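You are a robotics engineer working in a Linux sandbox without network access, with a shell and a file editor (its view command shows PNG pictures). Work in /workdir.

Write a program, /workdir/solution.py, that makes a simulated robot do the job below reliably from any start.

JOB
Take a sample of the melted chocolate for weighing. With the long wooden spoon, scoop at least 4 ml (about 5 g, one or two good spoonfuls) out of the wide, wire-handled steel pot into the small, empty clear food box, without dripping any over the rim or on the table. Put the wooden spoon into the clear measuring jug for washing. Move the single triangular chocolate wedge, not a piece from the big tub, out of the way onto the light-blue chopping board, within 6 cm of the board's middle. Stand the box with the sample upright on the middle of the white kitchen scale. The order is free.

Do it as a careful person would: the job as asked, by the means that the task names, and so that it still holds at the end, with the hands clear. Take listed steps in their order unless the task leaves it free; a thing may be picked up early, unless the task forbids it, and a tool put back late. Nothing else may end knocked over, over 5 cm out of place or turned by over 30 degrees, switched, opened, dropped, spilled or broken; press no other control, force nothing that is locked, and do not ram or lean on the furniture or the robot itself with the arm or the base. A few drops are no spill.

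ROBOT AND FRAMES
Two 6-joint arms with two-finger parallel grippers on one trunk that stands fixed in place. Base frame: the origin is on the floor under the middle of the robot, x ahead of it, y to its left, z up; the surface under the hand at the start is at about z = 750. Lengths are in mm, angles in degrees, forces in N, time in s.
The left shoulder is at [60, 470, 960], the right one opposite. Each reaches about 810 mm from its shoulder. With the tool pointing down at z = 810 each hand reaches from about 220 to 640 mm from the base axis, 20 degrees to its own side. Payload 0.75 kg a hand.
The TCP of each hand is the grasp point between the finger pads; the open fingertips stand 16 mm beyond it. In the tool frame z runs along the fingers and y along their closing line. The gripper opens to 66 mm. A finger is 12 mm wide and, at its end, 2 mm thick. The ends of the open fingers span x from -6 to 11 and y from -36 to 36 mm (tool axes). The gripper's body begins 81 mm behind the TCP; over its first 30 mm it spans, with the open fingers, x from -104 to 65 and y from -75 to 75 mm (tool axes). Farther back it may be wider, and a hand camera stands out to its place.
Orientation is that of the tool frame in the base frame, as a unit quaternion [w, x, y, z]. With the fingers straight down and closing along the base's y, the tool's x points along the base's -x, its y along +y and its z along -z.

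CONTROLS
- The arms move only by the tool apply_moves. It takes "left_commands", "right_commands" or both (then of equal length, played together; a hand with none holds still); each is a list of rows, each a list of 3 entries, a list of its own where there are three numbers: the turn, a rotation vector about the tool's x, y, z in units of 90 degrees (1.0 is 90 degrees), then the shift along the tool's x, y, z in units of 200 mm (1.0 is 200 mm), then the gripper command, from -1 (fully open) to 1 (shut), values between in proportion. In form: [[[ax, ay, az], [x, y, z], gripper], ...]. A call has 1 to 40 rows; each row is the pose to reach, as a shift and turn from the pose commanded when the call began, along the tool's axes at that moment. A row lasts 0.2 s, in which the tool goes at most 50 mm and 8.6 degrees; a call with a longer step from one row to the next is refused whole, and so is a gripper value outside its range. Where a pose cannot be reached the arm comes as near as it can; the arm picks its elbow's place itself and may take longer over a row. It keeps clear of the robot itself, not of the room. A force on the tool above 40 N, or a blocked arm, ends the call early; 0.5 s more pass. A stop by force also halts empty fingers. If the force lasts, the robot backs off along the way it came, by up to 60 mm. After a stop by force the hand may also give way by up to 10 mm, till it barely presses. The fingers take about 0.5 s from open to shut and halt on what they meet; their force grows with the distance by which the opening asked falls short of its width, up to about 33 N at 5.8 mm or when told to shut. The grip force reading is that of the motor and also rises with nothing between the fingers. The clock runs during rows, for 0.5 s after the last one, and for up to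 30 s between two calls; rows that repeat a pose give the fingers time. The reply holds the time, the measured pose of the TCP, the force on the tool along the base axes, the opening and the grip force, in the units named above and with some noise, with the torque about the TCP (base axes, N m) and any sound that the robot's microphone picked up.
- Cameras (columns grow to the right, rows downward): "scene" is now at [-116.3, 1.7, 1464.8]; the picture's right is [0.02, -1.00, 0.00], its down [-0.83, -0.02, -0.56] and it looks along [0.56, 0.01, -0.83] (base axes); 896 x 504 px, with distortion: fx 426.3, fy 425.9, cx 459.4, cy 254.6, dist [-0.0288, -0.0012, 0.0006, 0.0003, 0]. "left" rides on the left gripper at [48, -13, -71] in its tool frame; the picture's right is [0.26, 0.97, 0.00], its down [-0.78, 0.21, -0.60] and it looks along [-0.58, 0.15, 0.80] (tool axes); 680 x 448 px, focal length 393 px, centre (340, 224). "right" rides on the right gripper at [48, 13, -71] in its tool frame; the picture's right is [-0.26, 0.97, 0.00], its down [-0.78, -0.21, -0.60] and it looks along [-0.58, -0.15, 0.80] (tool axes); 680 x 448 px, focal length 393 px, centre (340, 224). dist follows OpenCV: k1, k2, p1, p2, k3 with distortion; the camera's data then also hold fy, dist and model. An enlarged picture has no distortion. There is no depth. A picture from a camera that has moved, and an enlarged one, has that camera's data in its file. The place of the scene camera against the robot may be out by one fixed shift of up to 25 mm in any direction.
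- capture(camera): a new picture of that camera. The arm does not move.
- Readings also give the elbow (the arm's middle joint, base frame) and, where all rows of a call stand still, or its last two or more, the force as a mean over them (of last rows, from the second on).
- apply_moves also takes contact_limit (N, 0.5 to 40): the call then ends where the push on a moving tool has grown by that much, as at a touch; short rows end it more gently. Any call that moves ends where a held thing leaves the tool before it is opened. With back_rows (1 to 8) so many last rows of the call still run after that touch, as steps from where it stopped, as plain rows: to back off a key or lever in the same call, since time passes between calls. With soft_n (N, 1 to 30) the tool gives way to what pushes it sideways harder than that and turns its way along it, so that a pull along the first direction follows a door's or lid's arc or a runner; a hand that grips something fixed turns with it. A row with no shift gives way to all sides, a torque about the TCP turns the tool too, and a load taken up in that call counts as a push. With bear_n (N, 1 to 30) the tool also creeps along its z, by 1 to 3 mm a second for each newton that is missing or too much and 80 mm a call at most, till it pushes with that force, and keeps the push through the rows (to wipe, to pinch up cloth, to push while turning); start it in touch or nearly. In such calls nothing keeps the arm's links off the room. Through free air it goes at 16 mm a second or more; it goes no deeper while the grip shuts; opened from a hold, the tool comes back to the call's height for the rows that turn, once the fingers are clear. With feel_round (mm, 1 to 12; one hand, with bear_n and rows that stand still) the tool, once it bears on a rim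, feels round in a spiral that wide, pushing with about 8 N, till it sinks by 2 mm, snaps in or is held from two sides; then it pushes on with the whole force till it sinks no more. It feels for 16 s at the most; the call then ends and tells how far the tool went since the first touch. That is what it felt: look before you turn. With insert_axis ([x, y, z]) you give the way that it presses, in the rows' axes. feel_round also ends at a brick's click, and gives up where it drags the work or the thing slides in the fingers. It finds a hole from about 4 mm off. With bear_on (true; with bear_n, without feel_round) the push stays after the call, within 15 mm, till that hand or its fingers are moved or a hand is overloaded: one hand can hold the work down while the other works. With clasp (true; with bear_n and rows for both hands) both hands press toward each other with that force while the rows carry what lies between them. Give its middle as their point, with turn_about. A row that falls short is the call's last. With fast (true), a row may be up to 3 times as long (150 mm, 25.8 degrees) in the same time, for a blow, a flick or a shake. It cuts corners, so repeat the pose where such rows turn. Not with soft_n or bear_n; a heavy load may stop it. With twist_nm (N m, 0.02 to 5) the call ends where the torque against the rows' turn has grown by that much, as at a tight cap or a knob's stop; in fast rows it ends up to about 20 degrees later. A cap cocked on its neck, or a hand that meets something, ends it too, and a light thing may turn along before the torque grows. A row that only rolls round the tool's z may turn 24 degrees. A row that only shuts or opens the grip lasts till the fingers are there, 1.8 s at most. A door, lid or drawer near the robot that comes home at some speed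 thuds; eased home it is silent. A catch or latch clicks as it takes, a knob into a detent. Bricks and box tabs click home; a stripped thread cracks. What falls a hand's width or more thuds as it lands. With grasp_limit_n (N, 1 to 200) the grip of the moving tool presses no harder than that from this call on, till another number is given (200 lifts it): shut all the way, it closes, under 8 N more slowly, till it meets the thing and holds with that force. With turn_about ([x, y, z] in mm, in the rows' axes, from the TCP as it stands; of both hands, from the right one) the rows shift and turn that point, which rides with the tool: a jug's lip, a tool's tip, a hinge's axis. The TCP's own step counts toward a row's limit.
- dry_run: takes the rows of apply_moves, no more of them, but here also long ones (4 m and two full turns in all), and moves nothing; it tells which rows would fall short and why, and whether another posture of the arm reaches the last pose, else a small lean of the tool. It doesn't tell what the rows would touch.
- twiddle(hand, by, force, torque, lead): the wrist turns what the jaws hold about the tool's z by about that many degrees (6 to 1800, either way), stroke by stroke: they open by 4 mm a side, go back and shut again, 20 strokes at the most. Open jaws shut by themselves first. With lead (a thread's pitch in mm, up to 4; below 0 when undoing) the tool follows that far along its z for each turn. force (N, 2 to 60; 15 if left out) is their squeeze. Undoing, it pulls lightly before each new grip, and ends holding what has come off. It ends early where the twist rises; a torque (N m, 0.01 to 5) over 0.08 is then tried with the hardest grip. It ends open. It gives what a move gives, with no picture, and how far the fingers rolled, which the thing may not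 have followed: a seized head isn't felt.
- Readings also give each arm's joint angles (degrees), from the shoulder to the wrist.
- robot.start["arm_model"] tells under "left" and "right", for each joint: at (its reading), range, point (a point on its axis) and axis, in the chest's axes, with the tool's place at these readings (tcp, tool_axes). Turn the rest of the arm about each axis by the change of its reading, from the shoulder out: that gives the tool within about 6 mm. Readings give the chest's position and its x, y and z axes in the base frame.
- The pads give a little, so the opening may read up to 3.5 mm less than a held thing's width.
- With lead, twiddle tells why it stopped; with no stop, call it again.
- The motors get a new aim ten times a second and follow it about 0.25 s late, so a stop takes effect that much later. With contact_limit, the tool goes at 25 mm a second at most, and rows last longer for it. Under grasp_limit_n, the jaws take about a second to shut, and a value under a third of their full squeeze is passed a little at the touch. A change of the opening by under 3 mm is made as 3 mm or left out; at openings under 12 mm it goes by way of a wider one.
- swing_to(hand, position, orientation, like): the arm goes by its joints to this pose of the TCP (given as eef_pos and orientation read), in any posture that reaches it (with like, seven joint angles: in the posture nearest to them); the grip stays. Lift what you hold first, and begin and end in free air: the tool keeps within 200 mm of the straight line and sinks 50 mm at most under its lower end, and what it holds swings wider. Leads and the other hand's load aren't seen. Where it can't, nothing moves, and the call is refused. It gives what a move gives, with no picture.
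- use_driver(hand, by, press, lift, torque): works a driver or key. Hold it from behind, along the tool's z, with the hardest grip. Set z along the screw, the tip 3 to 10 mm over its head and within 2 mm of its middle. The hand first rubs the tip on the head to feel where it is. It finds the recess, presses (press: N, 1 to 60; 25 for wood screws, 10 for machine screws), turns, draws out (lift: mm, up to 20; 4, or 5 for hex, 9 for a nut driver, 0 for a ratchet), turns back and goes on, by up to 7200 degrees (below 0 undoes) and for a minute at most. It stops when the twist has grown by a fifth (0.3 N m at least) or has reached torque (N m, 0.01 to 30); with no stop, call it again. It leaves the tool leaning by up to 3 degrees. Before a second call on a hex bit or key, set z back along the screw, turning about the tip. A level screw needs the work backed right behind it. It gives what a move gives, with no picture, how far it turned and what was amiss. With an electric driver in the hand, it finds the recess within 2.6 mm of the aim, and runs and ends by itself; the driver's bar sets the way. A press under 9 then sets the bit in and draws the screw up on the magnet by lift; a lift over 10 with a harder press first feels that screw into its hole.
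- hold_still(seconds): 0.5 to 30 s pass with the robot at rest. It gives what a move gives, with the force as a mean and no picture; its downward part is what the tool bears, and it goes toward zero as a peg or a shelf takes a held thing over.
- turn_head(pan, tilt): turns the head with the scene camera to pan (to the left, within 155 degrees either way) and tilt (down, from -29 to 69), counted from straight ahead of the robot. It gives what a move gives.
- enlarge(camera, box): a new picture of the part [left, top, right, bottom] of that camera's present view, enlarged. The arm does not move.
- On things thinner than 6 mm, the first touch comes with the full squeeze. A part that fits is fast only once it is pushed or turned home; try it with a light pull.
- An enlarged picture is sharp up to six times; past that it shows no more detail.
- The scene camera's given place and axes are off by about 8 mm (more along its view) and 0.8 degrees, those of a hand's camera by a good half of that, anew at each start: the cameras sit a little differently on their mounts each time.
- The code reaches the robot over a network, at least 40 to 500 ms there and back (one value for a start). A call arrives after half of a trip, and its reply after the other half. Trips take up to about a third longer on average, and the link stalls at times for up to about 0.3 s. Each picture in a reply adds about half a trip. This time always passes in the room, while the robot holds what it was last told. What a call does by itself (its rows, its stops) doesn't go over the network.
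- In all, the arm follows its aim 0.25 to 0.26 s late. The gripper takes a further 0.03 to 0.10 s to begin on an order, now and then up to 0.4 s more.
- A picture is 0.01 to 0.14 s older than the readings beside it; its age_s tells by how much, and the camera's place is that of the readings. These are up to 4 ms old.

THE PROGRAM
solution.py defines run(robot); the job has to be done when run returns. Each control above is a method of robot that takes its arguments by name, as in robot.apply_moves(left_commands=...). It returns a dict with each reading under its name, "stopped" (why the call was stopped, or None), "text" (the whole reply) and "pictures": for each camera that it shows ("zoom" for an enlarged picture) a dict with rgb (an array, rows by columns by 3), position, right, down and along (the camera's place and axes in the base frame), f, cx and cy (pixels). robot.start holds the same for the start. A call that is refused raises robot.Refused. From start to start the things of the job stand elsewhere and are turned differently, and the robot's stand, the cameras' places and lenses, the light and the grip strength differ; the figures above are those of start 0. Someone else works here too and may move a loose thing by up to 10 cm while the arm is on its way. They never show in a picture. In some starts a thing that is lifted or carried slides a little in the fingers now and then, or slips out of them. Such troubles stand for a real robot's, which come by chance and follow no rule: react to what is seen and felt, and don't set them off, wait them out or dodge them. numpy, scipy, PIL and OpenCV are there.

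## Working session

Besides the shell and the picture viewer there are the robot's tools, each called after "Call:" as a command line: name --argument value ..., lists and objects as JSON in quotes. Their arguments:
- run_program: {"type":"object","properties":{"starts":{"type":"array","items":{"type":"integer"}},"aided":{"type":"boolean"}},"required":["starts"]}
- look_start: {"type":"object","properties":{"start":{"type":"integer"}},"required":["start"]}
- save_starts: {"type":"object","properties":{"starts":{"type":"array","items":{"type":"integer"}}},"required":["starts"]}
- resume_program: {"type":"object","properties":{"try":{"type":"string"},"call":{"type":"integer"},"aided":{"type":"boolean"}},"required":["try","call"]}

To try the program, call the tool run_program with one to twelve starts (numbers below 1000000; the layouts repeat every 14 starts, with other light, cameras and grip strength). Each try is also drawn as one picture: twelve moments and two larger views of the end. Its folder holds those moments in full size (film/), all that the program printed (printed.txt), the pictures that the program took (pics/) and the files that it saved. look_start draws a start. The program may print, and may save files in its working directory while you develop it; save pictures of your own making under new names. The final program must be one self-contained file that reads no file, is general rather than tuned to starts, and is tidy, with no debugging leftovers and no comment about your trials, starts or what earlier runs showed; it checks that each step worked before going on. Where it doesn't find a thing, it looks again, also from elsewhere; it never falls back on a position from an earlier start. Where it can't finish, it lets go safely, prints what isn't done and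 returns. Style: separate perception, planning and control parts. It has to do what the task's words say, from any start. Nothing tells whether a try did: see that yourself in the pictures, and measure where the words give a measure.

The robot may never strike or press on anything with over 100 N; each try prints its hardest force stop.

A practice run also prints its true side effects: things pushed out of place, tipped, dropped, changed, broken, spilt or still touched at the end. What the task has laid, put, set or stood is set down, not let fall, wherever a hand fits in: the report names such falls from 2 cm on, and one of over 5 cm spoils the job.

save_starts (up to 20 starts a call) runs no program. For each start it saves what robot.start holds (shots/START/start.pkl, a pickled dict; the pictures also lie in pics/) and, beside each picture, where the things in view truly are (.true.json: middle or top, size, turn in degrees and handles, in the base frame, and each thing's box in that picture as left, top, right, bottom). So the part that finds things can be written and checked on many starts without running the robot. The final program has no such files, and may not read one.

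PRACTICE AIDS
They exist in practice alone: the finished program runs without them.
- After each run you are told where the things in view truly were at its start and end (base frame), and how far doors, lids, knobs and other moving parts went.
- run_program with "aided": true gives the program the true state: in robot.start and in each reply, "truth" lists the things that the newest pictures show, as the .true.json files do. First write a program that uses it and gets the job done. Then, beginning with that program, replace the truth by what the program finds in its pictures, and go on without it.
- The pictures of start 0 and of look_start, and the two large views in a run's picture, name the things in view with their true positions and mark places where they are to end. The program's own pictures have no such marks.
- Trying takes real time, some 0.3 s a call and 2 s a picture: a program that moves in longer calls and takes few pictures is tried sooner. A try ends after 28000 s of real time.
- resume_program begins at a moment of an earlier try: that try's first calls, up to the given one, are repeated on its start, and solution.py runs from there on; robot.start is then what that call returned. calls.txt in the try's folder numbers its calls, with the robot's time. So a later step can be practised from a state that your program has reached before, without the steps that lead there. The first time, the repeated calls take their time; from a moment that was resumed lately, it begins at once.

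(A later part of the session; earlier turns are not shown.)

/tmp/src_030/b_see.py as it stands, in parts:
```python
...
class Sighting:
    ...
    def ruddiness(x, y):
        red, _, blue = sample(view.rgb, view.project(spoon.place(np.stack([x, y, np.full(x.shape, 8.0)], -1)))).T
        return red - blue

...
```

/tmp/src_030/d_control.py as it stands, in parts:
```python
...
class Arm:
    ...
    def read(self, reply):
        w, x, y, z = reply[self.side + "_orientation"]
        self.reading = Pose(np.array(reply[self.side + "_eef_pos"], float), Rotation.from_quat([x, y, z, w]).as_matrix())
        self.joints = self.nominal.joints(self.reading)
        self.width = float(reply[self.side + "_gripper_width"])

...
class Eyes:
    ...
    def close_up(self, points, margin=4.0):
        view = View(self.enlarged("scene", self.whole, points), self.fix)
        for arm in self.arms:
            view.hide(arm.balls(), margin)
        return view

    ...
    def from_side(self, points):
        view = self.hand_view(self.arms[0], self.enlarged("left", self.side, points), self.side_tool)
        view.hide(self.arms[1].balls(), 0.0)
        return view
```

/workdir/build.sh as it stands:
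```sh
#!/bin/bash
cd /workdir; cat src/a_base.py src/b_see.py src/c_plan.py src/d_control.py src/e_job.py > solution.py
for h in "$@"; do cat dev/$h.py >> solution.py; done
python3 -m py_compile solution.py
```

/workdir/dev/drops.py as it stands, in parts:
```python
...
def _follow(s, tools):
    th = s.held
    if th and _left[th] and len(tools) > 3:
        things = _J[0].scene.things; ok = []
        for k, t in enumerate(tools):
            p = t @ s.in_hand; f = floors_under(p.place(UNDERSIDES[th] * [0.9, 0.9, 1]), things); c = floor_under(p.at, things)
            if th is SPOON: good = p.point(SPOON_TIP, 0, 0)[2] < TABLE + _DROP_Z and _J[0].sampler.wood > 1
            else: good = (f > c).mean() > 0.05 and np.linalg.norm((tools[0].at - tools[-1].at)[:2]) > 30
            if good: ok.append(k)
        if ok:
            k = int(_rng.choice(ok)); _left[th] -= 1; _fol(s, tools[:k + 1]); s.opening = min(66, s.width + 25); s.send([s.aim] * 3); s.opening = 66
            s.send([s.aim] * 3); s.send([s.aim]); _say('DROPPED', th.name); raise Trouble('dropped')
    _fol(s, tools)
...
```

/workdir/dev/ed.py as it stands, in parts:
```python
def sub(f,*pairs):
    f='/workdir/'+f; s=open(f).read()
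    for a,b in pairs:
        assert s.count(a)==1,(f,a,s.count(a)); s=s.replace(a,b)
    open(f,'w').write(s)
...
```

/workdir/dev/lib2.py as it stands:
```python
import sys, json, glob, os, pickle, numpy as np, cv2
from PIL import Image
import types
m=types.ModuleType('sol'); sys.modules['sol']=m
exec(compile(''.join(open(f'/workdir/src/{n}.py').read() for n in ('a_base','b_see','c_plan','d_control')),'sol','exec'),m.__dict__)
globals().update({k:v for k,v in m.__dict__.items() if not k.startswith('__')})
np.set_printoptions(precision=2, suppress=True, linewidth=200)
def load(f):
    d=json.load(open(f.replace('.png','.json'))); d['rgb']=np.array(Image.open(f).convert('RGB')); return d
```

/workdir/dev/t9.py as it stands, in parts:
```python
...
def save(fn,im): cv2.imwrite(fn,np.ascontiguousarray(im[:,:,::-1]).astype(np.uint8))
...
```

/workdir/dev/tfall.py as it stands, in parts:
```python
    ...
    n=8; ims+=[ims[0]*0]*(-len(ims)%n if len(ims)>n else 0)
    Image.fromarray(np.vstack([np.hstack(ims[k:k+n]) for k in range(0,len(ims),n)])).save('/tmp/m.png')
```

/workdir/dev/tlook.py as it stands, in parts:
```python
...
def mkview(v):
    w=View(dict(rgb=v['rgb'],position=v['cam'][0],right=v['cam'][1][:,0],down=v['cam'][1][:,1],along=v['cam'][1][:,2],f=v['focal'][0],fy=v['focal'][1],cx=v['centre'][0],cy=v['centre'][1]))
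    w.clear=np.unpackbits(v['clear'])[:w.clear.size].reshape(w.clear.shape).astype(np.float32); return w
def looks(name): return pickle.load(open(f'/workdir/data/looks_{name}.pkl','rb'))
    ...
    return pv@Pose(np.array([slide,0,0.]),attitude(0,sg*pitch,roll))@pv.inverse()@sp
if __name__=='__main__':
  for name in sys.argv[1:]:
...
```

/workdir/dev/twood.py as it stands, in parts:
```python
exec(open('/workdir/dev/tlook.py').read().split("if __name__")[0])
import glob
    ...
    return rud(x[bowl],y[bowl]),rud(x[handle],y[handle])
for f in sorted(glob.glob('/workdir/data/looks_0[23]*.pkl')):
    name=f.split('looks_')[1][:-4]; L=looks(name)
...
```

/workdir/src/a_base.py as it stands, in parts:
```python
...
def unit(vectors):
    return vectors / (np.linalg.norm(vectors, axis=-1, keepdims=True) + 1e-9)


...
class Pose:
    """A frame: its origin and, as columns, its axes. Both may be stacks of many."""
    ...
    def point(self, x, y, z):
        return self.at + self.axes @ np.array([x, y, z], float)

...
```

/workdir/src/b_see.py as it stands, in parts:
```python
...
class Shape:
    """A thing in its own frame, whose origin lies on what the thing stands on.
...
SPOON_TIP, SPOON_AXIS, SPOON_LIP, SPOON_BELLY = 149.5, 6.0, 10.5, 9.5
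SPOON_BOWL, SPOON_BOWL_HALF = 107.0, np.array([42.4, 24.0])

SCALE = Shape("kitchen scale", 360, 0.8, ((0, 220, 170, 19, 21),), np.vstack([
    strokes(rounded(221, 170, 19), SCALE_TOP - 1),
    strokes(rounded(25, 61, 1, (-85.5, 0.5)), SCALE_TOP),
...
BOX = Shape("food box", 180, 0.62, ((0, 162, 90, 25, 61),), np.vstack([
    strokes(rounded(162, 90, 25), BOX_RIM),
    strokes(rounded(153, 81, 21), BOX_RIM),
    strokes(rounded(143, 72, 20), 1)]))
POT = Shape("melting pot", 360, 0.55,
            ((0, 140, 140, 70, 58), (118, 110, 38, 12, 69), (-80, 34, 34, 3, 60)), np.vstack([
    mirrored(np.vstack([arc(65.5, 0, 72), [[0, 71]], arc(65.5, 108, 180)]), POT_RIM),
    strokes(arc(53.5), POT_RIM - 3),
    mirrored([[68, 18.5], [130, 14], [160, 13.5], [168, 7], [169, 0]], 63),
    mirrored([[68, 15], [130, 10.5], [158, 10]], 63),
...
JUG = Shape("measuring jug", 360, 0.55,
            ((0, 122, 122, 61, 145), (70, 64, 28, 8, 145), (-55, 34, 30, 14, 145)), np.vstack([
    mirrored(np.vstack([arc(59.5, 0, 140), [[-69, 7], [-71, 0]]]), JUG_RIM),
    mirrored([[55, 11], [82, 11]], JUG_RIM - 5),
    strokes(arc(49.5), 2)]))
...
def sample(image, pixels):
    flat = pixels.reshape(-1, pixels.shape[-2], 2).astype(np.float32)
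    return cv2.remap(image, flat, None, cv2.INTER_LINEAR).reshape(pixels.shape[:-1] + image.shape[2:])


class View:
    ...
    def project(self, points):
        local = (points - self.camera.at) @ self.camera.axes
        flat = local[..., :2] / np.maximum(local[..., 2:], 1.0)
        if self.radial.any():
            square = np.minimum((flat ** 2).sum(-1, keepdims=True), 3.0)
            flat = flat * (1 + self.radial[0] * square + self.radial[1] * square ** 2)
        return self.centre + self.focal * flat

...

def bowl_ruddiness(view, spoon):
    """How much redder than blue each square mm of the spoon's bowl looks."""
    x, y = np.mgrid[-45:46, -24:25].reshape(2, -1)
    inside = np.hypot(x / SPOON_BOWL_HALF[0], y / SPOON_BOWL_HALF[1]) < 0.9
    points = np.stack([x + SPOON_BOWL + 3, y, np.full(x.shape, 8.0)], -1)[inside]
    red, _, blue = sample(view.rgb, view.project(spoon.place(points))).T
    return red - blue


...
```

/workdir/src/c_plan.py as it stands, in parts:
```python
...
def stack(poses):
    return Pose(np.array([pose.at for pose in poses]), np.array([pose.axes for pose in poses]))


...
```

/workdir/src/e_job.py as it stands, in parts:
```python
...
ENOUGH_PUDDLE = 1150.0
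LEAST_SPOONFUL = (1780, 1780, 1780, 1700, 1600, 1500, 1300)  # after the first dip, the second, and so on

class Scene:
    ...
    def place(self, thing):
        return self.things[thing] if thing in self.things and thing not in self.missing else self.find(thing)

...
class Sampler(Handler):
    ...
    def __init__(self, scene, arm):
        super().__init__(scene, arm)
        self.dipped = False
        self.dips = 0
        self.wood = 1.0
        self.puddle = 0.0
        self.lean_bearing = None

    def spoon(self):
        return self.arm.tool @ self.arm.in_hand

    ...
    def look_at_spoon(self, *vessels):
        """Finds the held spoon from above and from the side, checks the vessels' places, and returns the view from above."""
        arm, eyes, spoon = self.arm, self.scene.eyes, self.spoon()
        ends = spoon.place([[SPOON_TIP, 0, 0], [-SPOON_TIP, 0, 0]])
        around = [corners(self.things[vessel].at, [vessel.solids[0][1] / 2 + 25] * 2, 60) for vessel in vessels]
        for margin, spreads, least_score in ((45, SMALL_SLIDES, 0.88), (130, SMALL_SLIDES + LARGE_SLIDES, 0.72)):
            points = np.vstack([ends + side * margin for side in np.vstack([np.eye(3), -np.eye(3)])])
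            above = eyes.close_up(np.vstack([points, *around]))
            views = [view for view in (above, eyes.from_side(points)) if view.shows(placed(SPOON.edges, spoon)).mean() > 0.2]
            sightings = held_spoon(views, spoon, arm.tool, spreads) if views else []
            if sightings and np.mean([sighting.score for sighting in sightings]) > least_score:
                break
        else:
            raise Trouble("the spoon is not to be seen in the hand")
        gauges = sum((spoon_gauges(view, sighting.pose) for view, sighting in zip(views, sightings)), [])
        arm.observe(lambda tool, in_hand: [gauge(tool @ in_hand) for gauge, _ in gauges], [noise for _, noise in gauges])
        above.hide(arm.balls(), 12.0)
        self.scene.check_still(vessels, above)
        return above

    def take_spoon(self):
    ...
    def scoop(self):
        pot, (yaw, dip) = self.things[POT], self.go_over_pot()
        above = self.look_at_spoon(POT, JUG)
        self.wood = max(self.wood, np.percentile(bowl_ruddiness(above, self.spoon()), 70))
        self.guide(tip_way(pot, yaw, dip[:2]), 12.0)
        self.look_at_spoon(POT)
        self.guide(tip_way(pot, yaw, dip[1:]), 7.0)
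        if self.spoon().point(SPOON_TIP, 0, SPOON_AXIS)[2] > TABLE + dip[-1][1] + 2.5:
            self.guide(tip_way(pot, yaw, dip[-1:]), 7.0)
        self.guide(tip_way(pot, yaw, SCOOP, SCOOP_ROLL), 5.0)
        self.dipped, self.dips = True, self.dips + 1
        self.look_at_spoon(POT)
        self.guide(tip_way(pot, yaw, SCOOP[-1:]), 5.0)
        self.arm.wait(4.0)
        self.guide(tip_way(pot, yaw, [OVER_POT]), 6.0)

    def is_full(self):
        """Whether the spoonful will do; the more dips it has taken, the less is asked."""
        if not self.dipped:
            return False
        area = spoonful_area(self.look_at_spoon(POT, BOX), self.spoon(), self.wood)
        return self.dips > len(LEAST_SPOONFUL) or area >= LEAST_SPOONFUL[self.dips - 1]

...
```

```bash
cd /workdir; export OMP_NUM_THREADS=1; sed -n 1,20p dev/tlook.py; cat > dev/tside.py <<'EOF'
exec(open('/workdir/dev/tlook.py').read().split("if __name__")[0])
import glob
x,y=np.mgrid[-45:46,-24:25].reshape(2,-1); ins=np.hypot(x/SPOON_BOWL_HALF[0],y/SPOON_BOWL_HALF[1])<.9
PTS=np.stack([x+SPOON_BOWL+3,y,np.full(x.shape,8.)],-1)[ins]
def rud(v,sp):
    px=v.project(sp.place(PTS)); r,_,b=sample(v.rgb,px).T; return r-b, sample(v.clear,px[None])[0]>.5
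def patch(v,sp):
    X,Y=np.meshgrid(np.arange(50,160,.5),np.arange(-35,35,.5)); return sample(v.rgb,v.project(sp.place(np.dstack([X,Y,np.full(X.shape,8.)])))).astype(np.uint8)
ims=[]
for f in sorted(glob.glob('/workdir/data/looks_0[23]*.pkl')):
    name=f.split('looks_')[1][:-4]; L=looks(name)
    if name<'027' or len(L)<4: continue
    W=[np.percentile(rud(mkview(v),Pose(*L[0]['after']))[0],70) for v in L[0]['views']]; V0=[rud(mkview(v),Pose(*L[0]['after']))[1].mean() for v in L[0]['views']]
    ks=[k for k in range(len(L)) if 82<Pose(*L[k]['after']).point(SPOON_TIP,0,6)[2]-750<100 and k>=3 and abs(Pose(*L[k]['after']).pitch)<6 and (k==3 or name[-2:] in('36','38'))][:3]
    for k in ks:
        sp=Pose(*L[k]['after']); out=f'{name} {k:2d} '; row=[]
        for v,w,v0 in zip(L[k]['views'],W,V0):
            v=mkview(v); r,s=rud(v,sp); p=r/w; ray=unit(v.camera.at-sp.point(SPOON_BOWL,0,8))
            out+=f'| elev {np.degrees(np.arcsin(ray@sp.axes[:,2])):3.0f} wood {w:3.0f} vis0 {v0:.2f} vis {s.mean():.2f} area {((.1<p)&(p<.6)).sum():5d} ({((.1<p)&(p<.7)).sum():5d}) pct {np.percentile(p,[10,50,90])} '; row.append(patch(v,sp))
        print(out); im=np.vstack(row); cv2.putText(im,f'{name[:3]}_{name[-2:]} {k}',(2,14),0,.5,(255,255,0)); ims.append(im)
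n=8; ims+=[ims[0]*0]*(-len(ims)%n); Image.fromarray(np.vstack([np.hstack(ims[k:k+n]) for k in range(0,len(ims),n)])).save('/tmp/m.png')
EOF
python3 dev/tside.py
```

```text
exec(open('/workdir/dev/lib2.py').read()); import time
def mkview(v):
    w=View(dict(rgb=v['rgb'],position=v['cam'][0],right=v['cam'][1][:,0],down=v['cam'][1][:,1],along=v['cam'][1][:,2],f=v['focal'][0],fy=v['focal'][1],cx=v['centre'][0],cy=v['centre'][1]))
    w.clear=np.unpackbits(v['clear'])[:w.clear.size].reshape(w.clear.shape).astype(np.float32); return w
def looks(name): return pickle.load(open(f'/workdir/data/looks_{name}.pkl','rb'))
tip=lambda p:p.point(SPOON_TIP,0,6)
tilt=lambda p:np.degrees(np.arccos(p.axes[2,2]))
def slipped(sp,tool,slide,roll,pitch):
    along=sp.axes[:,0]; n=unit(np.cross(along,tool.axes[:,1])); g=sp.point((tool.point(0,0,12)-sp.at)@along,0,6); pv=Pose(g,np.stack([along,np.cross(n,along),n],1))
    sg=np.sign(n@sp.axes[:,2])
    return pv@Pose(np.array([slide,0,0.]),attitude(0,sg*pitch,roll))@pv.inverse()@sp
if __name__=='__main__':
  for name in sys.argv[1:]:
    for k,r in enumerate(looks(name)):
        if len(r['views'])<2: continue
        vs=[mkview(v) for v in r['views']]; tool=Pose(*r['tool']); b=Pose(*r['before']); a=Pose(*r['after']); out=f"{name[-7:]} {k} true tilt {r['truth']['tilt']}"
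        for sp in ((6,5,5,5,4,2),(12,6,6,12,20,3)):
            t0=time.time(); ss=held_spoon(vs,b,tool,sp)
            out+=f" | {time.time()-t0:.1f}s "+' '.join(f"{s.score:.2f}/{s.seen:.2f} t{tilt(s.pose):.0f} d{np.linalg.norm(tip(s.pose)-tip(a)):.0f}" for s in ss)
        print(out,flush=True)
027_start33  3 | elev  47 wood  74 vis0 1.00 vis 1.00 area  2047 ( 2221) pct [0.44 0.53 0.78] | elev  18 wood  73 vis0 1.00 vis 1.00 area  2072 ( 2239) pct [0.46 0.51 0.88] 
027_start34  3 | elev  47 wood  81 vis0 1.00 vis 1.00 area  1618 ( 1933) pct [0.47 0.53 0.97] | elev  17 wood  75 vis0 1.00 vis 1.00 area  1808 ( 1902) pct [0.32 0.41 1.04] 
027_start36  3 | elev  45 wood  65 vis0 1.00 vis 1.00 area   591 ( 1224) pct [0.48 0.7  0.99] | elev  16 wood  39 vis0 1.00 vis 1.00 area   256 (  346) pct [0.6  0.98 1.77] 
027_start36  7 | elev  45 wood  65 vis0 1.00 vis 1.00 area  1852 ( 2046) pct [0.44 0.52 0.98] | elev  16 wood  39 vis0 1.00 vis 1.00 area   140 (  213) pct [0.73 0.86 1.91] 
027_start36 12 | elev  44 wood  65 vis0 1.00 vis 1.00 area  1939 ( 2122) pct [0.42 0.51 0.79] | elev  16 wood  39 vis0 1.00 vis 1.00 area   152 (  415) pct [0.66 0.78 1.65] 
028_start29  3 | elev  44 wood  69 vis0 1.00 vis 1.00 area  1574 ( 2004) pct [0.44 0.52 0.83] | elev  16 wood  30 vis0 1.00 vis 1.00 area  1201 ( 1419) pct [0.42 0.63 1.79] 
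028_start30  3 | elev  47 wood  76 vis0 1.00 vis 1.00 area  1953 ( 2118) pct [0.42 0.53 0.93] | elev  18 wood  45 vis0 1.00 vis 1.00 area   696 ( 1596) pct [0.55 0.64 1.56] 
028_start31  3 | elev  46 wood  66 vis0 0.52 vis 0.95 area  2181 ( 2323) pct [0.4  0.45 0.65] | elev  16 wood  43 vis0 1.00 vis 1.00 area  1804 ( 2045) pct [0.3  0.43 0.89] 
028_start32  3 | elev  49 wood  74 vis0 1.00 vis 1.00 area  1851 ( 2090) pct [0.46 0.54 0.89] | elev  19 wood  59 vis0 1.00 vis 1.00 area  1703 ( 1996) pct [0.45 0.53 1.15] 
028_start35  3 | elev  47 wood  81 vis0 1.00 vis 1.00 area  1940 ( 2121) pct [0.47 0.5  0.95] | elev  18 wood  75 vis0 1.00 vis 1.00 area  1947 ( 2079) pct [0.36 0.43 1.06] 
028_start36  3 | elev  45 wood  66 vis0 1.00 vis 1.00 area   189 (  774) pct [0.65 0.73 0.88] | elev  18 wood  51 vis0 1.00 vis 1.00 area   291 (  439) pct [0.55 1.09 1.49] 
028_start36  7 | elev  44 wood  66 vis0 1.00 vis 1.00 area    23 (  485) pct [0.69 0.73 0.88] | elev  16 wood  51 vis0 1.00 vis 1.00 area   342 (  515) pct [0.53 0.95 1.23] 
028_start36 24 | elev  50 wood  66 vis0 1.00 vis 1.00 area    38 (  230) pct [0.7  0.76 0.91] | elev  27 wood  51 vis0 1.00 vis 1.00 area     2 (   14) pct [1.   1.15 1.41] 
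028_start39  3 | elev  49 wood  71 vis0 1.00 vis 1.00 area  1964 ( 2120) pct [0.4  0.48 0.89] | elev  19 wood  63 vis0 1.00 vis 1.00 area  2051 ( 2104) pct [0.26 0.37 0.97] 
029_start29  3 | elev  45 wood  70 vis0 1.00 vis 1.00 area  2086 ( 2203) pct [0.41 0.48 0.88] | elev  16 wood  65 vis0 1.00 vis 1.00 area  2128 ( 2165) pct [0.15 0.26 0.89] 
029_start36  3 | elev  46 wood  66 vis0 1.00 vis 1.00 area     1 (  401) pct [0.69 0.73 0.98] | elev  17 wood  54 vis0 1.00 vis 1.00 area   423 (  648) pct [0.49 0.96 1.39] 
029_start36  7 | elev  45 wood  66 vis0 1.00 vis 1.00 area  1863 ( 2059) pct [0.43 0.51 0.98] | elev  16 wood  54 vis0 1.00 vis 1.00 area  1427 ( 1848) pct [0.46 0.58 1.31] 
029_start37  3 | elev  46 wood  63 vis0 1.00 vis 1.00 area  1815 ( 2036) pct [0.4  0.48 0.95] | elev  18 wood  54 vis0 1.00 vis 1.00 area  1759 ( 1898) pct [0.21 0.45 1.22] 
029_start38  3 | elev  43 wood  72 vis0 0.66 vis 0.85 area  2112 ( 2385) pct [0.47 0.5  0.67] | elev  16 wood  41 vis0 1.00 vis 1.00 area   186 (  319) pct [0.67 0.81 1.14] 
029_start41  3 | elev  45 wood  63 vis0 1.00 vis 1.00 area  2106 ( 2286) pct [0.42 0.49 0.76] | elev  16 wood  49 vis0 1.00 vis 1.00 area  1821 ( 2160) pct [0.39 0.48 1.01] 
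029_start47  3 | elev  45 wood  74 vis0 1.00 vis 1.00 area  1950 ( 2165) pct [0.42 0.5  0.94] | elev  17 wood  36 vis0 1.00 vis 1.00 area  1143 ( 1396) pct [0.47 0.66 1.9 ] 
029_start48  3 | elev  49 wood  57 vis0 1.00 vis 1.00 area  1931 ( 2086) pct [0.4  0.49 0.95] | elev  18 wood  51 vis0 1.00 vis 1.00 area  1669 ( 1943) pct [0.33 0.48 1.38] 
030_start38  3 | elev  42 wood  73 vis0 1.00 vis 0.96 area  1523 ( 1937) pct [0.45 0.53 0.79] | elev  14 wood  77 vis0 1.00 vis 1.00 area  1999 ( 2167) pct [0.34 0.47 0.98] 
030_start38  7 | elev  44 wood  73 vis0 1.00 vis 0.94 area  1907 ( 2087) pct [0.08 0.52 0.69] | elev  16 wood  77 vis0 1.00 vis 1.00 area  2103 ( 2192) pct [0.33 0.43 0.9 ] 
030_start38 11 | elev  44 wood  73 vis0 1.00 vis 0.92 area  1859 ( 2043) pct [-0.02  0.52  0.64] | elev  16 wood  77 vis0 1.00 vis 1.00 area  2116 ( 2218) pct [0.34 0.45 0.88] 
030_start40  3 | elev  47 wood  67 vis0 0.98 vis 1.00 area  1958 ( 2149) pct [0.44 0.49 0.94] | elev  16 wood  65 vis0 1.00 vis 1.00 area  2103 ( 2158) pct [0.22 0.32 0.95] 
030_start42  3 | elev  47 wood  69 vis0 1.00 vis 1.00 area  2028 ( 2169) pct [0.41 0.49 0.89] | elev  16 wood  62 vis0 1.00 vis 1.00 area  2102 ( 2140) pct [0.25 0.37 1.02] 
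030_start43  3 | elev  45 wood  65 vis0 1.00 vis 1.00 area  1956 ( 2106) pct [0.4  0.47 0.96] | elev  15 wood  63 vis0 1.00 vis 1.00 area  2123 ( 2158) pct [0.17 0.28 0.94] 
030_start44  3 | elev  46 wood  59 vis0 1.00 vis 1.00 area  1912 ( 2155) pct [0.43 0.49 0.86] | elev  19 wood  52 vis0 1.00 vis 1.00 area  1195 ( 1558) pct [0.45 0.62 1.39] 
030_start45  3 | elev  45 wood  71 vis0 0.58 vis 0.89 area  2251 ( 2347) pct [0.41 0.48 0.67] | elev  15 wood  37 vis0 1.00 vis 1.00 area   134 (  219) pct [0.71 0.83 1.38] 
030_start46  3 | elev  49 wood  61 vis0 1.00 vis 1.00 area  2025 ( 2280) pct [0.39 0.44 0.79] | elev  19 wood  58 vis0 1.00 vis 1.00 area  2064 ( 2147) pct [0.14 0.28 0.77] 
030_start49  3 | elev  47 wood  78 vis0 0.99 vis 1.00 area  1844 ( 2049) pct [0.48 0.54 0.98] | elev  17 wood  73 vis0 1.00 vis 1.00 area  1942 ( 2071) pct [0.38 0.52 1.19] 
030_start50  3 | elev  45 wood  86 vis0 1.00 vis 1.00 area  1961 ( 2135) pct [0.46 0.54 0.98] | elev  16 wood  37 vis0 1.00 vis 1.00 area   570 ( 1352) pct [0.5  0.68 1.91] 
030_start51  3 | elev  45 wood  73 vis0 1.00 vis 1.00 area  1911 ( 2133) pct [0.44 0.52 0.92] | elev  18 wood  58 vis0 1.00 vis 1.00 area  1745 ( 2017) pct [0.4  0.49 1.3 ] 
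030_start52  3 | elev  44 wood  56 vis0 1.00 vis 1.00 area  2254 ( 2358) pct [0.38 0.43 0.66] | elev  17 wood  64 vis0 1.00 vis 1.00 area  2342 ( 2375) pct [0.24 0.3  0.57] 
030_start53  3 | elev  48 wood  71 vis0 1.00 vis 1.00 area  1788 ( 1976) pct [0.43 0.5  0.96] | elev  19 wood  61 vis0 1.00 vis 1.00 area  1918 ( 1975) pct [0.28 0.37 1.05] 
```

View /tmp/m.png

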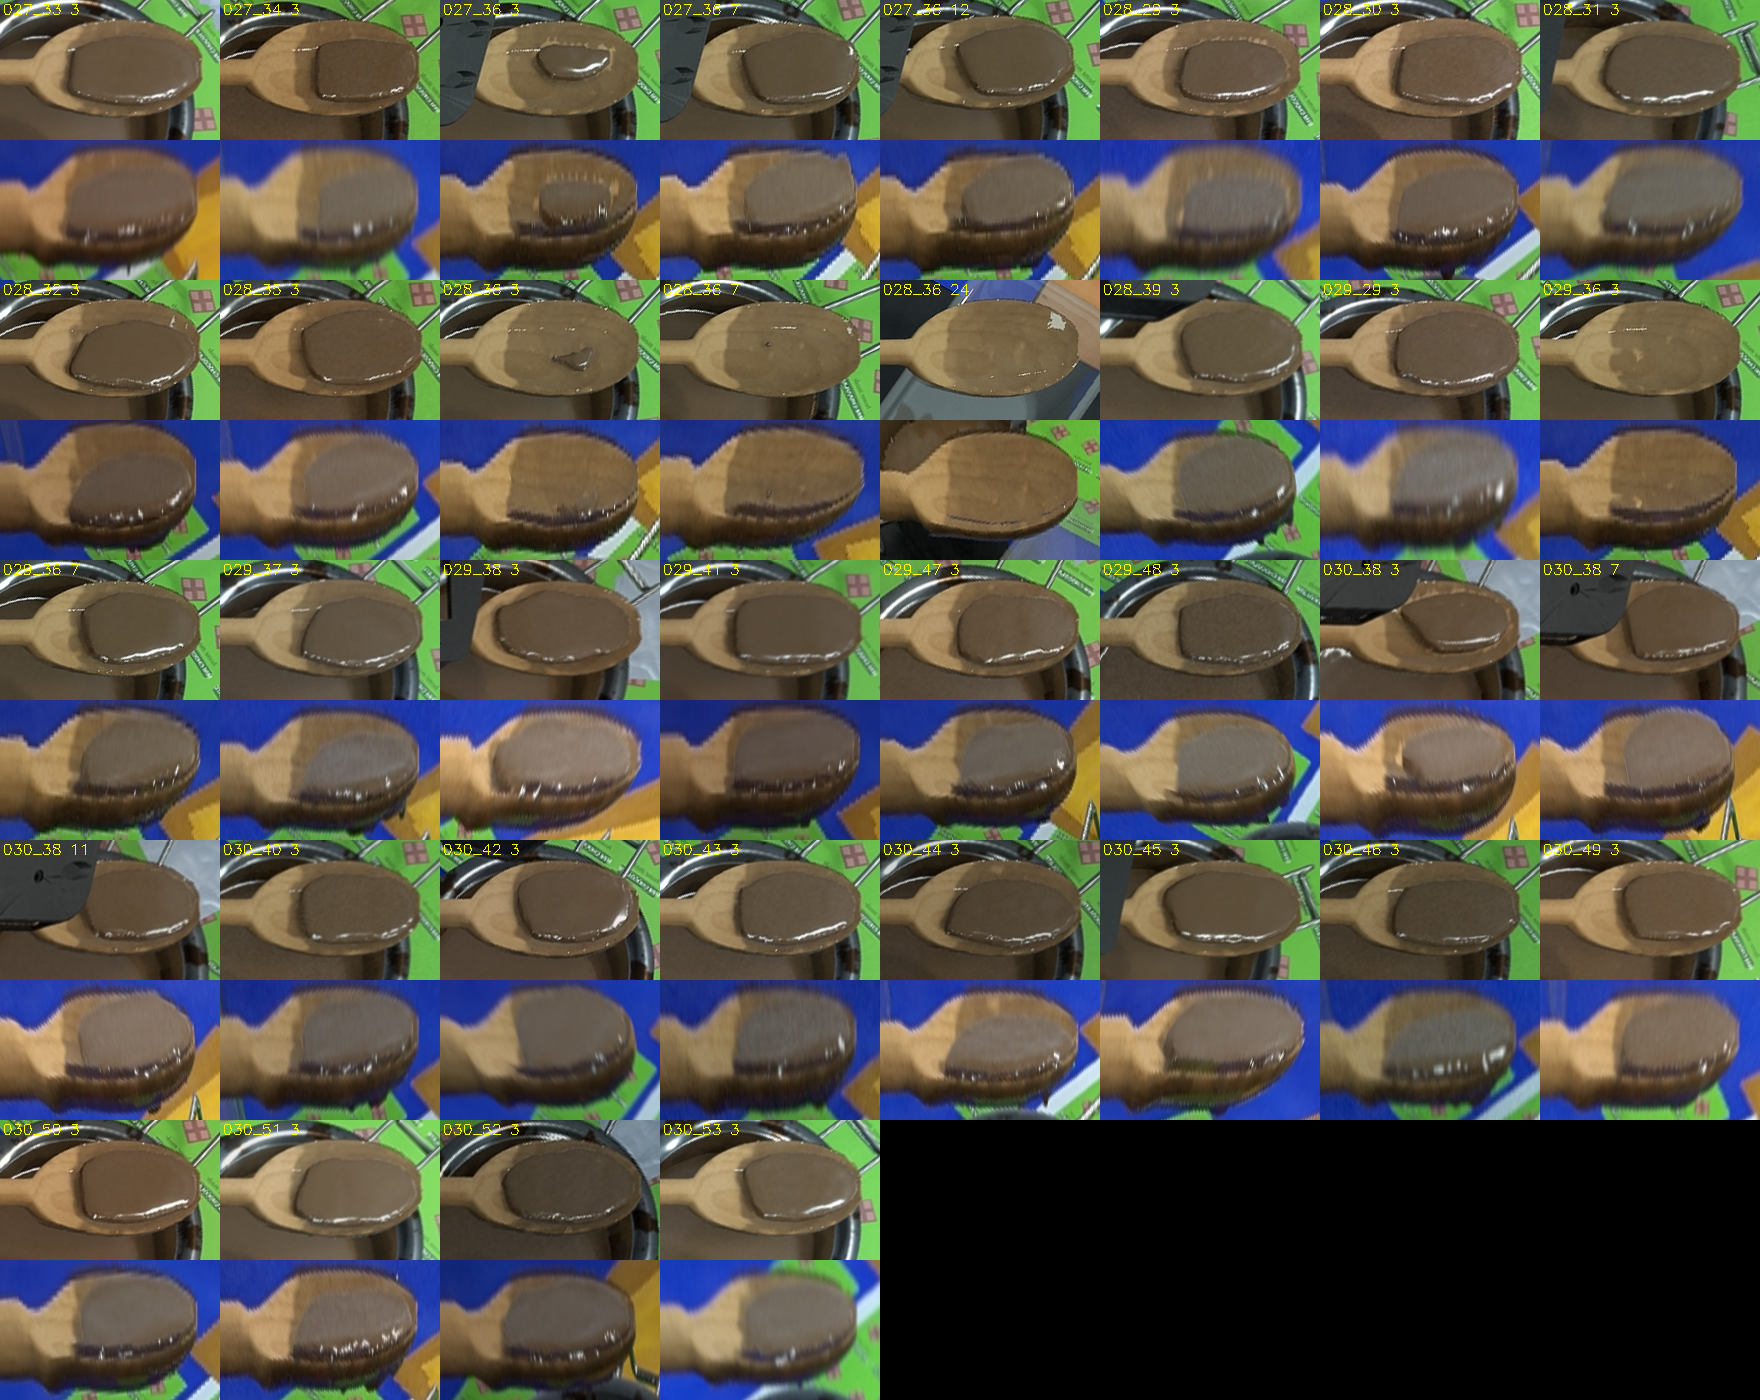

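```bash
cd /workdir; export OMP_NUM_THREADS=1; cat > dev/tside2.py <<'EOF'
exec(open('/workdir/dev/tside.py').read().split("ims=[]")[0])
for f in sorted(glob.glob('/workdir/data/looks_0[23]*.pkl')):
    name=f.split('looks_')[1][:-4]; L=looks(name)
    if name<'027' or len(L)<4: continue
    w=np.percentile(rud(mkview(L[0]['views'][0]),Pose(*L[0]['after']))[0],70)
    ks=[k for k in range(len(L)) if 82<Pose(*L[k]['after']).point(SPOON_TIP,0,6)[2]-750<100 and k>=3 and abs(Pose(*L[k]['after']).pitch)<6 and (k==3 or name[-2:] in('36','38'))][:3]
    for k in ks:
        sp=Pose(*L[k]['after']); a,s=[mkview(v) for v in L[k]['views']]; r=rud(a,sp)[0]; p=r/w
        X,Y=np.mgrid[58:76,-4:5].reshape(2,-1); R,_,B=sample(s.rgb,s.project(sp.place(np.stack([X,Y,np.full(X.shape,9.)],-1)))).T; n=np.percentile(R-B,70)
        q=rud(s,sp)[0]/n
        print(f'{name} {k:2d} hidden {(r<8).mean():.2f} above {((.1<p)&(p<.6)).sum():5d} | neck {n:3.0f} side',*[f'{(q<t).sum():5d}' for t in (.5,.55,.6,.65)])
EOF
python3 dev/tside2.py
```

```text
027_start33  3 hidden 0.00 above  2047 | neck  88 side  2080  2217  2254  2285
027_start34  3 hidden 0.00 above  1618 | neck  79 side  1743  1812  1843  1893
027_start36  3 hidden 0.01 above   591 | neck  79 side  1447  1612  1718  1847
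027_start36  7 hidden 0.00 above  1852 | neck  88 side  2003  2092  2134  2177
027_start36 12 hidden 0.02 above  1939 | neck  81 side  1992  2105  2163  2203
028_start29  3 hidden 0.00 above  1574 | neck  64 side  1899  1977  2055  2116
028_start30  3 hidden 0.00 above  1953 | neck  76 side  1995  2075  2106  2135
028_start31  3 hidden 0.02 above  2181 | neck  67 side  2220  2301  2350  2375
028_start32  3 hidden 0.00 above  1851 | neck  74 side  1875  2005  2051  2090
028_start35  3 hidden 0.00 above  1940 | neck  85 side  1886  1990  2066  2129
028_start36  3 hidden 0.00 above   189 | neck  83 side   672   767   907  1210
028_start36  7 hidden 0.00 above    23 | neck  80 side   757   928  1256  1607
028_start36 24 hidden 0.00 above    38 | neck  82 side    69   131   222   357
028_start39  3 hidden 0.00 above  1964 | neck  64 side  2062  2116  2153  2177
029_start29  3 hidden 0.00 above  2086 | neck  68 side  2142  2193  2212  2233
029_start36  3 hidden 0.00 above     1 | neck  80 side   720   814  1012  1301
029_start36  7 hidden 0.01 above  1863 | neck  82 side  2024  2121  2151  2185
029_start37  3 hidden 0.00 above  1815 | neck  69 side  1826  1901  1943  1990
029_start38  3 hidden 0.00 above  2112 | neck  93 side  2336  2460  2522  2550
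029_start41  3 hidden 0.01 above  2106 | neck  67 side  2192  2271  2292  2307
029_start47  3 hidden 0.00 above  1950 | neck  70 side  2004  2094  2123  2149
029_start48  3 hidden 0.00 above  1931 | neck  74 side  1990  2057  2109  2143
030_start38  3 hidden 0.04 above  1523 | neck  92 side  1995  2119  2190  2223
030_start38  7 hidden 0.10 above  1907 | neck  87 side  2047  2124  2167  2231
030_start38 11 hidden 0.15 above  1859 | neck  90 side  2111  2201  2238  2281
030_start40  3 hidden 0.00 above  1958 | neck  67 side  2022  2140  2188  2212
030_start42  3 hidden 0.00 above  2028 | neck  66 side  2114  2150  2168  2191
030_start43  3 hidden 0.01 above  1956 | neck  62 side  2102  2153  2183  2207
030_start44  3 hidden 0.00 above  1912 | neck  84 side  1940  2067  2132  2167
030_start45  3 hidden 0.00 above  2251 | neck  85 side  2114  2249  2336  2375
030_start46  3 hidden 0.00 above  2025 | neck  60 side  2021  2131  2210  2255
030_start49  3 hidden 0.00 above  1844 | neck  91 side  2009  2083  2127  2147
030_start50  3 hidden 0.00 above  1961 | neck  73 side  2085  2154  2182  2192
030_start51  3 hidden 0.00 above  1911 | neck  80 side  2027  2097  2129  2156
030_start52  3 hidden 0.00 above  2254 | neck  67 side  2277  2335  2369  2384
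030_start53  3 hidden 0.01 above  1788 | neck  64 side  1909  1986  2024  2056
```

```bash
cd /workdir; export OMP_NUM_THREADS=1; cat > /tmp/e.py <<'EOF'
exec(open('/workdir/dev/ed.py').read())
s=open('src/b_see.py').read(); i=s.index('def bowl_ruddiness')
open('src/b_see.py','w').write(s[:i]+'''def ruddiness(view, points):
    """How much redder than blue the points look: wood most, chocolate about half as much, the hand not at all."""
    red, _, blue = sample(view.rgb, view.project(points)).T
    return red - blue


def bare_wood(view, points):
    """How ruddy the clean wood at the points looks, or 0 if most of it is hidden."""
    values = ruddiness(view, points)
    return float(np.percentile(values, 70)) if np.median(values) > 8 else 0.0


def spoonful_area(above, side, spoon, wood):
    """The area in square mm of the chocolate in the spoon's bowl, from above unless the hand hides it there."""
    bowl = spoon.place(BOWL_SPOTS)
    values = ruddiness(above, bowl)
    if wood and (values < 8).mean() < 0.12:
        return int(((8 <= values) & (values < 0.6 * wood)).sum())
    return int((ruddiness(side, bowl) < 0.5 * bare_wood(side, spoon.place(NECK_SPOTS))).sum())
''')
sub('src/b_see.py',
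("\nSCALE = Shape(","""BOWL_SPOTS = np.array([(SPOON_BOWL + 3 + x, y, 8.0) for x in range(-45, 46) for y in range(-24, 25)
                       if np.hypot(*(x, y) / SPOON_BOWL_HALF) < 0.9])
NECK_SPOTS = np.array([(x, y, 9.0) for x in range(58, 76) for y in range(-4, 5)])

SCALE = Shape("""))
sub('src/e_job.py',
("self.wood = 1.0","self.wood = 0.0"),
("checks the vessels' places, and returns the view from above.","checks the vessels' places, and returns both views."),
("""            above = eyes.close_up(np.vstack([points, *around]))
            views = [view for view in (above, eyes.from_side(points)) if""","""            above, side = eyes.close_up(np.vstack([points, *around])), eyes.from_side(points)
            views = [view for view in (above, side) if"""),
("points = np.vstack([ends + side * margin for side in np.vstack([np.eye(3), -np.eye(3)])])","points = np.vstack([ends + way * margin for way in np.vstack([np.eye(3), -np.eye(3)])])"),
("        return above\n","        return above, side\n"),
("""        above = self.look_at_spoon(POT, JUG)
        self.wood = max(self.wood, np.percentile(bowl_ruddiness(above, self.spoon()), 70))
""","""        above, _ = self.look_at_spoon(POT, JUG)
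        self.wood = max(self.wood, bare_wood(above, self.spoon().place(BOWL_SPOTS)))
"""),
("spoonful_area(self.look_at_spoon(POT, BOX),","spoonful_area(*self.look_at_spoon(POT, BOX),"),
("(1780, 1780, 1780, 1700, 1600, 1500, 1300)","(1780, 1780, 1780, 1700, 1600, 1500, 1300, 1300, 1300)"))
EOF
python3 /tmp/e.py; ./build.sh; sed -i 's/_J\[0\].sampler.wood > 1/_J[0].sampler.wood > 0/' dev/drops.py; head -30 dev/simplan.py; head -20 dev/stress.py; (time timeout 550 python3 dev/simplan.py 2>&1 | tail -20)
```

```text
"""kinematic dry run of the planning on all layouts with a perfect robot and perfect sight"""
import sys,time,glob,pickle
exec(open('/workdir/solution.py').read().split('# ==== dev')[0]); np.set_printoptions(precision=1,suppress=True,linewidth=200)
ns={}; exec(open('/workdir/dev/ps.py').read().split("def true_pose")[1].split('def draw')[0].join(['def true_pose','']),globals())
import json
def quat(R): x,y,z,w=Rotation.from_matrix(R).as_quat(); return [w,x,y,z]
class Bot:
    class Refused(Exception): pass
    def __init__(s):
        s.p={'left':Pose(np.array([261.7,125.7,1081.4]),FINGERS_DOWN),'right':Pose(np.array([276.,-88.9,1081]),FINGERS_DOWN)}; s.w={'left':66,'right':66}; s.start=s.rep(); s.t=0; s.hold=10; s.trace=[]
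    def rep(s):
        r={'stopped':None,'text':''}
        for k in s.p: r[k+'_eef_pos']=s.p[k].at; r[k+'_orientation']=quat(s.p[k].axes); r[k+'_gripper_width']=s.w[k]
        return r
    def apply_moves(s,**kw):
        for k in s.p:
            if k+'_commands' in kw:
                rows=kw[k+'_commands']; s.t+=0.2*len(rows)+0.7; p0=s.p[k]
                for r in rows: s.p[k]=p0@Pose(np.array(r[1])*200,from_rotvec(np.array(r[0])*90)); s.trace.append((k,s.p[k]))
                s.w[k]=max((1-rows[-1][2])*33,s.hold)
        return s.rep()
    def swing_to(s,**k): return s.rep()
JOINT_LAG[:]=0
def truth(start):
    for f in (f'/workdir/shots/{start}/pics/000_scene.true.json',): return json.load(open(f))['things']
def dry(start,edit=None,quiet=False):
    T=truth(start); b=Bot(); j=Job(b); sc=j.scene; P,S=j.porter,j.sampler; sc.things.update({sh:true_pose(T,sh) for sh in(SCALE,BOARD,BOX,POT,JUG,SPOON,WEDGE)})
    if edit: edit(sc.things)
    sc.find=lambda t:sc.things[t]; sc.check_still=lambda *a,**k:None; sc.align=lambda *a:None; S.look_at_spoon=lambda *a,**k:None; sc.eyes.set_up_side=lambda *a:None
    sc.eyes.area=lambda *a:None; sc.eyes.from_hand_among=lambda *a:(None,None); globals()['puddle_area']=lambda *a:0; globals()['bowl_ruddiness']=lambda *a:[60]; globals()['spoonful_area']=lambda *a:2000
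"""random moves and slides through the planning, with a perfect robot and perfect sight"""
exec(open('/workdir/dev/simplan.py').read().split("def dry")[0])
import traceback,collections
def outline(th,pose):
    P=[]
    for m,l,w,r,h in th.solids: P.append(strokes(rounded(l,w,min(r,w/2-.1),(m,0)),4,step=6)[:,0])
    P=np.vstack(P); return np.c_[pose.place(P),np.zeros(len(P))]
def gap_to(th,pose,things):
    b=outline(th,pose); b[:,2]=TABLE+4
    o={k:v for k,v in things.items() if k is not th and k is not WEDGE}
    if th is WEDGE: return 9
    return clearance(Linkage('right'),b,o)
def shuffle(things,th,rng,far,turned):
    for _ in range(200):
        d=rng.uniform(.3,1)*far; a=rng.uniform(0,360); p=things[th]; at=p.at+attitude(a)@[d,0,0]
        new=standing(at[0],at[1],p.yaw+rng.uniform(-turned,turned),p.at[2])
        if th is WEDGE and np.any(np.abs(things[SCALE].inverse().point(*at)[:2])>[85,60]): continue
        if gap_to(th,new,things)>4: things[th]=new; return
def case(seed,mode):
    rng=np.random.default_rng(seed); T=truth(seed%14); things={sh:true_pose(T,sh) for sh in(SCALE,BOARD,BOX,POT,JUG,SPOON,WEDGE)}
Traceback (most recent call last):
  File "/workdir/dev/simplan.py", line 58, in <module>
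    for s in range(14): dry(s)
                        ~~~^^^
  File "/workdir/dev/simplan.py", line 51, in dry
    try: f()
         ~^^
  File "<string>", line 1829, in add_spoonful
  File "<string>", line 1782, in scoop
TypeError: cannot unpack non-iterable NoneType object
real	0m1.791s
user	0m1.739s
sys	0m0.044s
```

```bash
cd /workdir; export OMP_NUM_THREADS=1; sed -i "s/S.look_at_spoon=lambda \*a,\*\*k:None/S.look_at_spoon=lambda *a,**k:(None,None)/; s/globals()\['bowl_ruddiness'\]=lambda \*a:\[60\]/globals()['bare_wood']=lambda *a:60/" dev/simplan.py; sed -n 21,70p dev/stress.py; (time timeout 550 python3 dev/simplan.py 2>&1 | tail -20)
```

```text
    moved='-'
    if mode=='one':
        th=[SPOON,SPOON,SPOON,BOX,POT,JUG,WEDGE][rng.integers(7)]; shuffle(things,th,rng,100,15); moved=th.name[-5:]
    elif mode=='all':
        for th in (SPOON,BOX,POT,JUG,WEDGE): shuffle(things,th,rng,50,25)
    return things,moved,rng
def dry(seed,mode,verbose=False):
    things,moved,rng=case(seed,mode); b=Bot(); j=Job(b); sc=j.scene; P,S=j.porter,j.sampler; sc.things.update(things); G=[None]; out=[]; worst={'lee':(99,''),'gap':(99,'')}; step=['']
    sc.find=lambda t:sc.things[t]; sc.check_still=lambda *a,**k:None; seen=set()
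    def align(arm,*a):
        if arm not in seen: seen.add(arm); arm.belief.state[:9]=rng.normal(size=9)*[1,.8,.8,3,3.5,3,6,8,2]+[0,0,0,0,-1,0,0,0,0]
    sc.align=align; sc.eyes.set_up_side=lambda *a:None
    looks=[0]; when=rng.integers(1,8); slide=rng.choice([0,rng.uniform(-9,-3),rng.uniform(3,12)]); when=max(when,3) if slide<0 else when
    def look(*a):
        looks[0]+=1
        if looks[0]==1: S.arm.belief.state[9:]+=rng.normal(size=6)*[1,0,.5,3,1.5,.7]
        if looks[0]==when: S.arm.belief.state[13]+=slide
    S.look_at_spoon=look; loads=iter([0,2000,2000,2000,2000]) if rng.random()<.6 else iter([2000]*9)
    sc.eyes.area=lambda *a:None; sc.eyes.from_hand_among=lambda *a:(None,None); globals()['puddle_area']=lambda *a:0; globals()['bowl_ruddiness']=lambda *a:[60]; globals()['spoonful_area']=lambda *a:next(loads)
    Arm.touch_down=lambda s,f:s.follow([sc.things[SPOON]@G[0].tool]); Arm.ease_off=lambda s:None; Arm.observe=lambda *a:None
    am=b.apply_moves
    def moves(**kw):
        n=len(b.trace); r=am(**kw); k=b.trace[-1][0]; L=Linkage(k); tl=stack([p for _,p in b.trace[n:]]); q=L.joints(tl)
        who=' '.join(f.name for f in traceback.extract_stack() if f.name in('approach','take','put','set_down','scoop','pour','spoon_to_jug','take_spoon','park','watch_from_side','go_over_pot','move_wedge','weigh_box'))
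        lee=min(126-q[:,4].max(),70-q[:,1].max(),q[:,2].min()-2,(L.span-np.linalg.norm(tl.at-HAND*tl.axes[...,2]-L.shoulder,axis=-1).max())/2,175-np.abs(q[:,[3,5]]).max(),q[:,4].min()-2)
        A=getattr(sc,k).linkage; gap=clearance(A,A.balls(q),sc.things)
        for key,v in(('lee',lee),('gap',gap)):
            if v<worst[key][0]: worst[key]=(round(float(v),1),who)
        return r
    b.apply_moves=moves
    def wrap_take(h):
        tk=h.take
        def take(th,g):
            G[0]=g; b.hold={WEDGE:48,SPOON:11,BOX:3}[th]; tk(th,g); z=g.tool.axes[:,2]
            if th is SPOON: out.append(f"[{g.tool.at[0]:.0f} z{z[0]:.2f},{z[1]:.2f}]")
        h.take=take
    wrap_take(P); wrap_take(S); sc.park(sc.left); sc.park(sc.right); fail=None; t0=time.time()
    for f in (P.move_wedge,lambda:sc.park(sc.left),S.add_spoonful,S.spoon_to_jug,lambda:sc.park(sc.right),lambda:sc.park(sc.left),P.weigh_box,lambda:sc.park(sc.left)):
        try: f()
        except Trouble as e:
            fail=f"{e} <{' '.join(x.name for x in traceback.extract_tb(sys.exc_info()[2])[1:] if x.name not in('easiest','take'))}>"; break
    pos=' '.join(f"{t.name[-3:]}({things[t].at[0]:.0f},{things[t].at[1]:.0f},{things[t].yaw:.0f})" for t in(SPOON,POT,JUG,BOX))
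    return dict(seed=seed,moved=moved,slide=round(float(slide)),when=int(when),fail=fail,worst=worst,pos=pos,out=out,job=j if verbose else None,cpu=time.time()-t0)
def _d(a): return dry(*a)
if __name__=='__main__':
    import multiprocessing as mp
    mode,n=sys.argv[1],int(sys.argv[2]); first=int(sys.argv[3]) if len(sys.argv)>3 else 0
    R=mp.Pool(2).map(_d,[(s,mode) for s in range(first,first+n)],4); pickle.dump(R,open(f'/tmp/stress_{mode}.pkl','wb'))
    C=collections.defaultdict(list)
    for r in R:
0 246s cpu 3s looks:94-105 wedge[-5,-7 z0.47,-0.03] move_w:20-94 spoon[-58,3 z0.14,-0.26] add_sp:45-106 add_sp:45-106 spoon_:55-105 gap 23 away:94-105 d box[3,-42 z0.00,0.00] weigh_:45-94
1 242s cpu 3s looks:94-105 wedge[1,-8 z-0.47,0.03] move_w:38-98 spoon[-60,1 z0.28,-0.08] add_sp:36-108 add_sp:37-108 spoon_:59-108 gap 38 away:94-108 d box[-3,-42 z0.00,0.00] weigh_:48-94
2 239s cpu 3s looks:94-105 wedge[1,-8 z-0.47,0.03] move_w:43-94 spoon[-44,1 z0.28,-0.08] add_sp:35-103 add_sp:38-103 spoon_:60-107 gap 28 away:94-107 d box[3,-42 z0.00,0.00] weigh_:47-94
3 244s cpu 4s looks:94-105 wedge[-5,-7 z0.47,-0.03] move_w:20-94 spoon[-42,-1 z0.14,0.09] add_sp:23-108 add_sp:44-108 spoon_:66-103 gap 19 away:94-103 d box[3,-42 z0.00,0.00] weigh_:45-94
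4 235s cpu 3s looks:94-105 wedge[1,-8 z-0.47,0.03] move_w:43-94 spoon[-44,1 z0.28,-0.08] add_sp:35-103 add_sp:38-103 spoon_:60-107 gap 28 away:94-107 d box[-3,-42 z0.00,0.00] weigh_:43-94
5 237s cpu 4s looks:94-105 wedge[1,-8 z-0.47,0.03] move_w:43-94 spoon[-60,0 z0.28,0.00] add_sp:34-108 add_sp:37-108 spoon_:60-104 gap 34 away:94-104 d box[3,-42 z0.00,0.00] weigh_:47-94
6 242s cpu 4s looks:94-105 wedge[1,-8 z-0.47,0.03] move_w:43-94 spoon[-42,2 z0.14,-0.17] add_sp:45-109 add_sp:45-109 spoon_:61-105 gap 17 away:94-105 d box[-3,-42 z0.00,0.00] weigh_:43-94
7 242s cpu 5s looks:94-105 wedge[1,-8 z-0.47,0.03] move_w:43-94 spoon[-44,0 z0.28,0.00] add_sp:35-102 add_sp:35-102 spoon_:58-104 gap 25 away:94-104 d box[-3,-42 z0.00,0.00] weigh_:43-94
8 244s cpu 3s looks:94-105 wedge[1,-8 z-0.47,0.03] move_w:38-98 spoon[-60,2 z0.28,-0.17] add_sp:38-107 add_sp:38-107 spoon_:58-101 gap 29 away:94-101 d box[3,-42 z0.00,0.00] weigh_:52-94
9 247s cpu 3s looks:94-105 wedge[1,-8 z-0.47,0.03] move_w:38-98 spoon[-60,1 z0.28,-0.08] add_sp:36-108 add_sp:37-108 spoon_:59-108 gap 38 away:94-108 d box[3,-42 z0.00,0.00] weigh_:52-94
10 238s cpu 6s looks:94-105 wedge[1,-8 z-0.47,0.03] move_w:43-94 spoon[-60,2 z0.28,-0.17] add_sp:37-107 add_sp:37-107 spoon_:58-101 gap 30 away:94-101 d box[-3,-42 z0.00,0.00] weigh_:43-94
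11 233s cpu 3s looks:94-105 wedge[1,-8 z-0.47,0.03] move_w:43-94 spoon[-60,3 z0.28,-0.25] add_sp:44-106 add_sp:44-106 spoon_:53-102 gap 23 away:94-102 d box[3,-42 z0.00,0.00] weigh_:47-94
12 245s cpu 4s looks:94-105 wedge[1,-8 z-0.47,0.03] move_w:43-94 spoon[-42,0 z0.14,0.00] add_sp:48-112 add_sp:48-112 spoon_:69-106 gap 82 away:94-106 d box[3,-42 z0.00,0.00] weigh_:47-94
13 245s cpu 5s looks:94-105 wedge[1,-8 z-0.47,0.03] move_w:38-98 spoon[-60,0 z0.28,0.00] add_sp:30-108 add_sp:37-108 spoon_:60-105 gap 38 away:94-105 d box[-3,-42 z0.00,0.00] weigh_:47-94
real	0m55.905s
user	0m55.646s
sys	0m0.050s
```

```bash
cd /workdir; sed -i "s/globals()\['bowl_ruddiness'\]=lambda \*a:\[60\]/globals()['bare_wood']=lambda *a:60/; s/        if looks\[0\]==when: S.arm.belief.state\[13\]+=slide/&\n        return None,None/" dev/stress.py; ./build.sh hook; rm -rf /tmp/src_035; cp -r src /tmp/src_035
```

```text
(no output)
```

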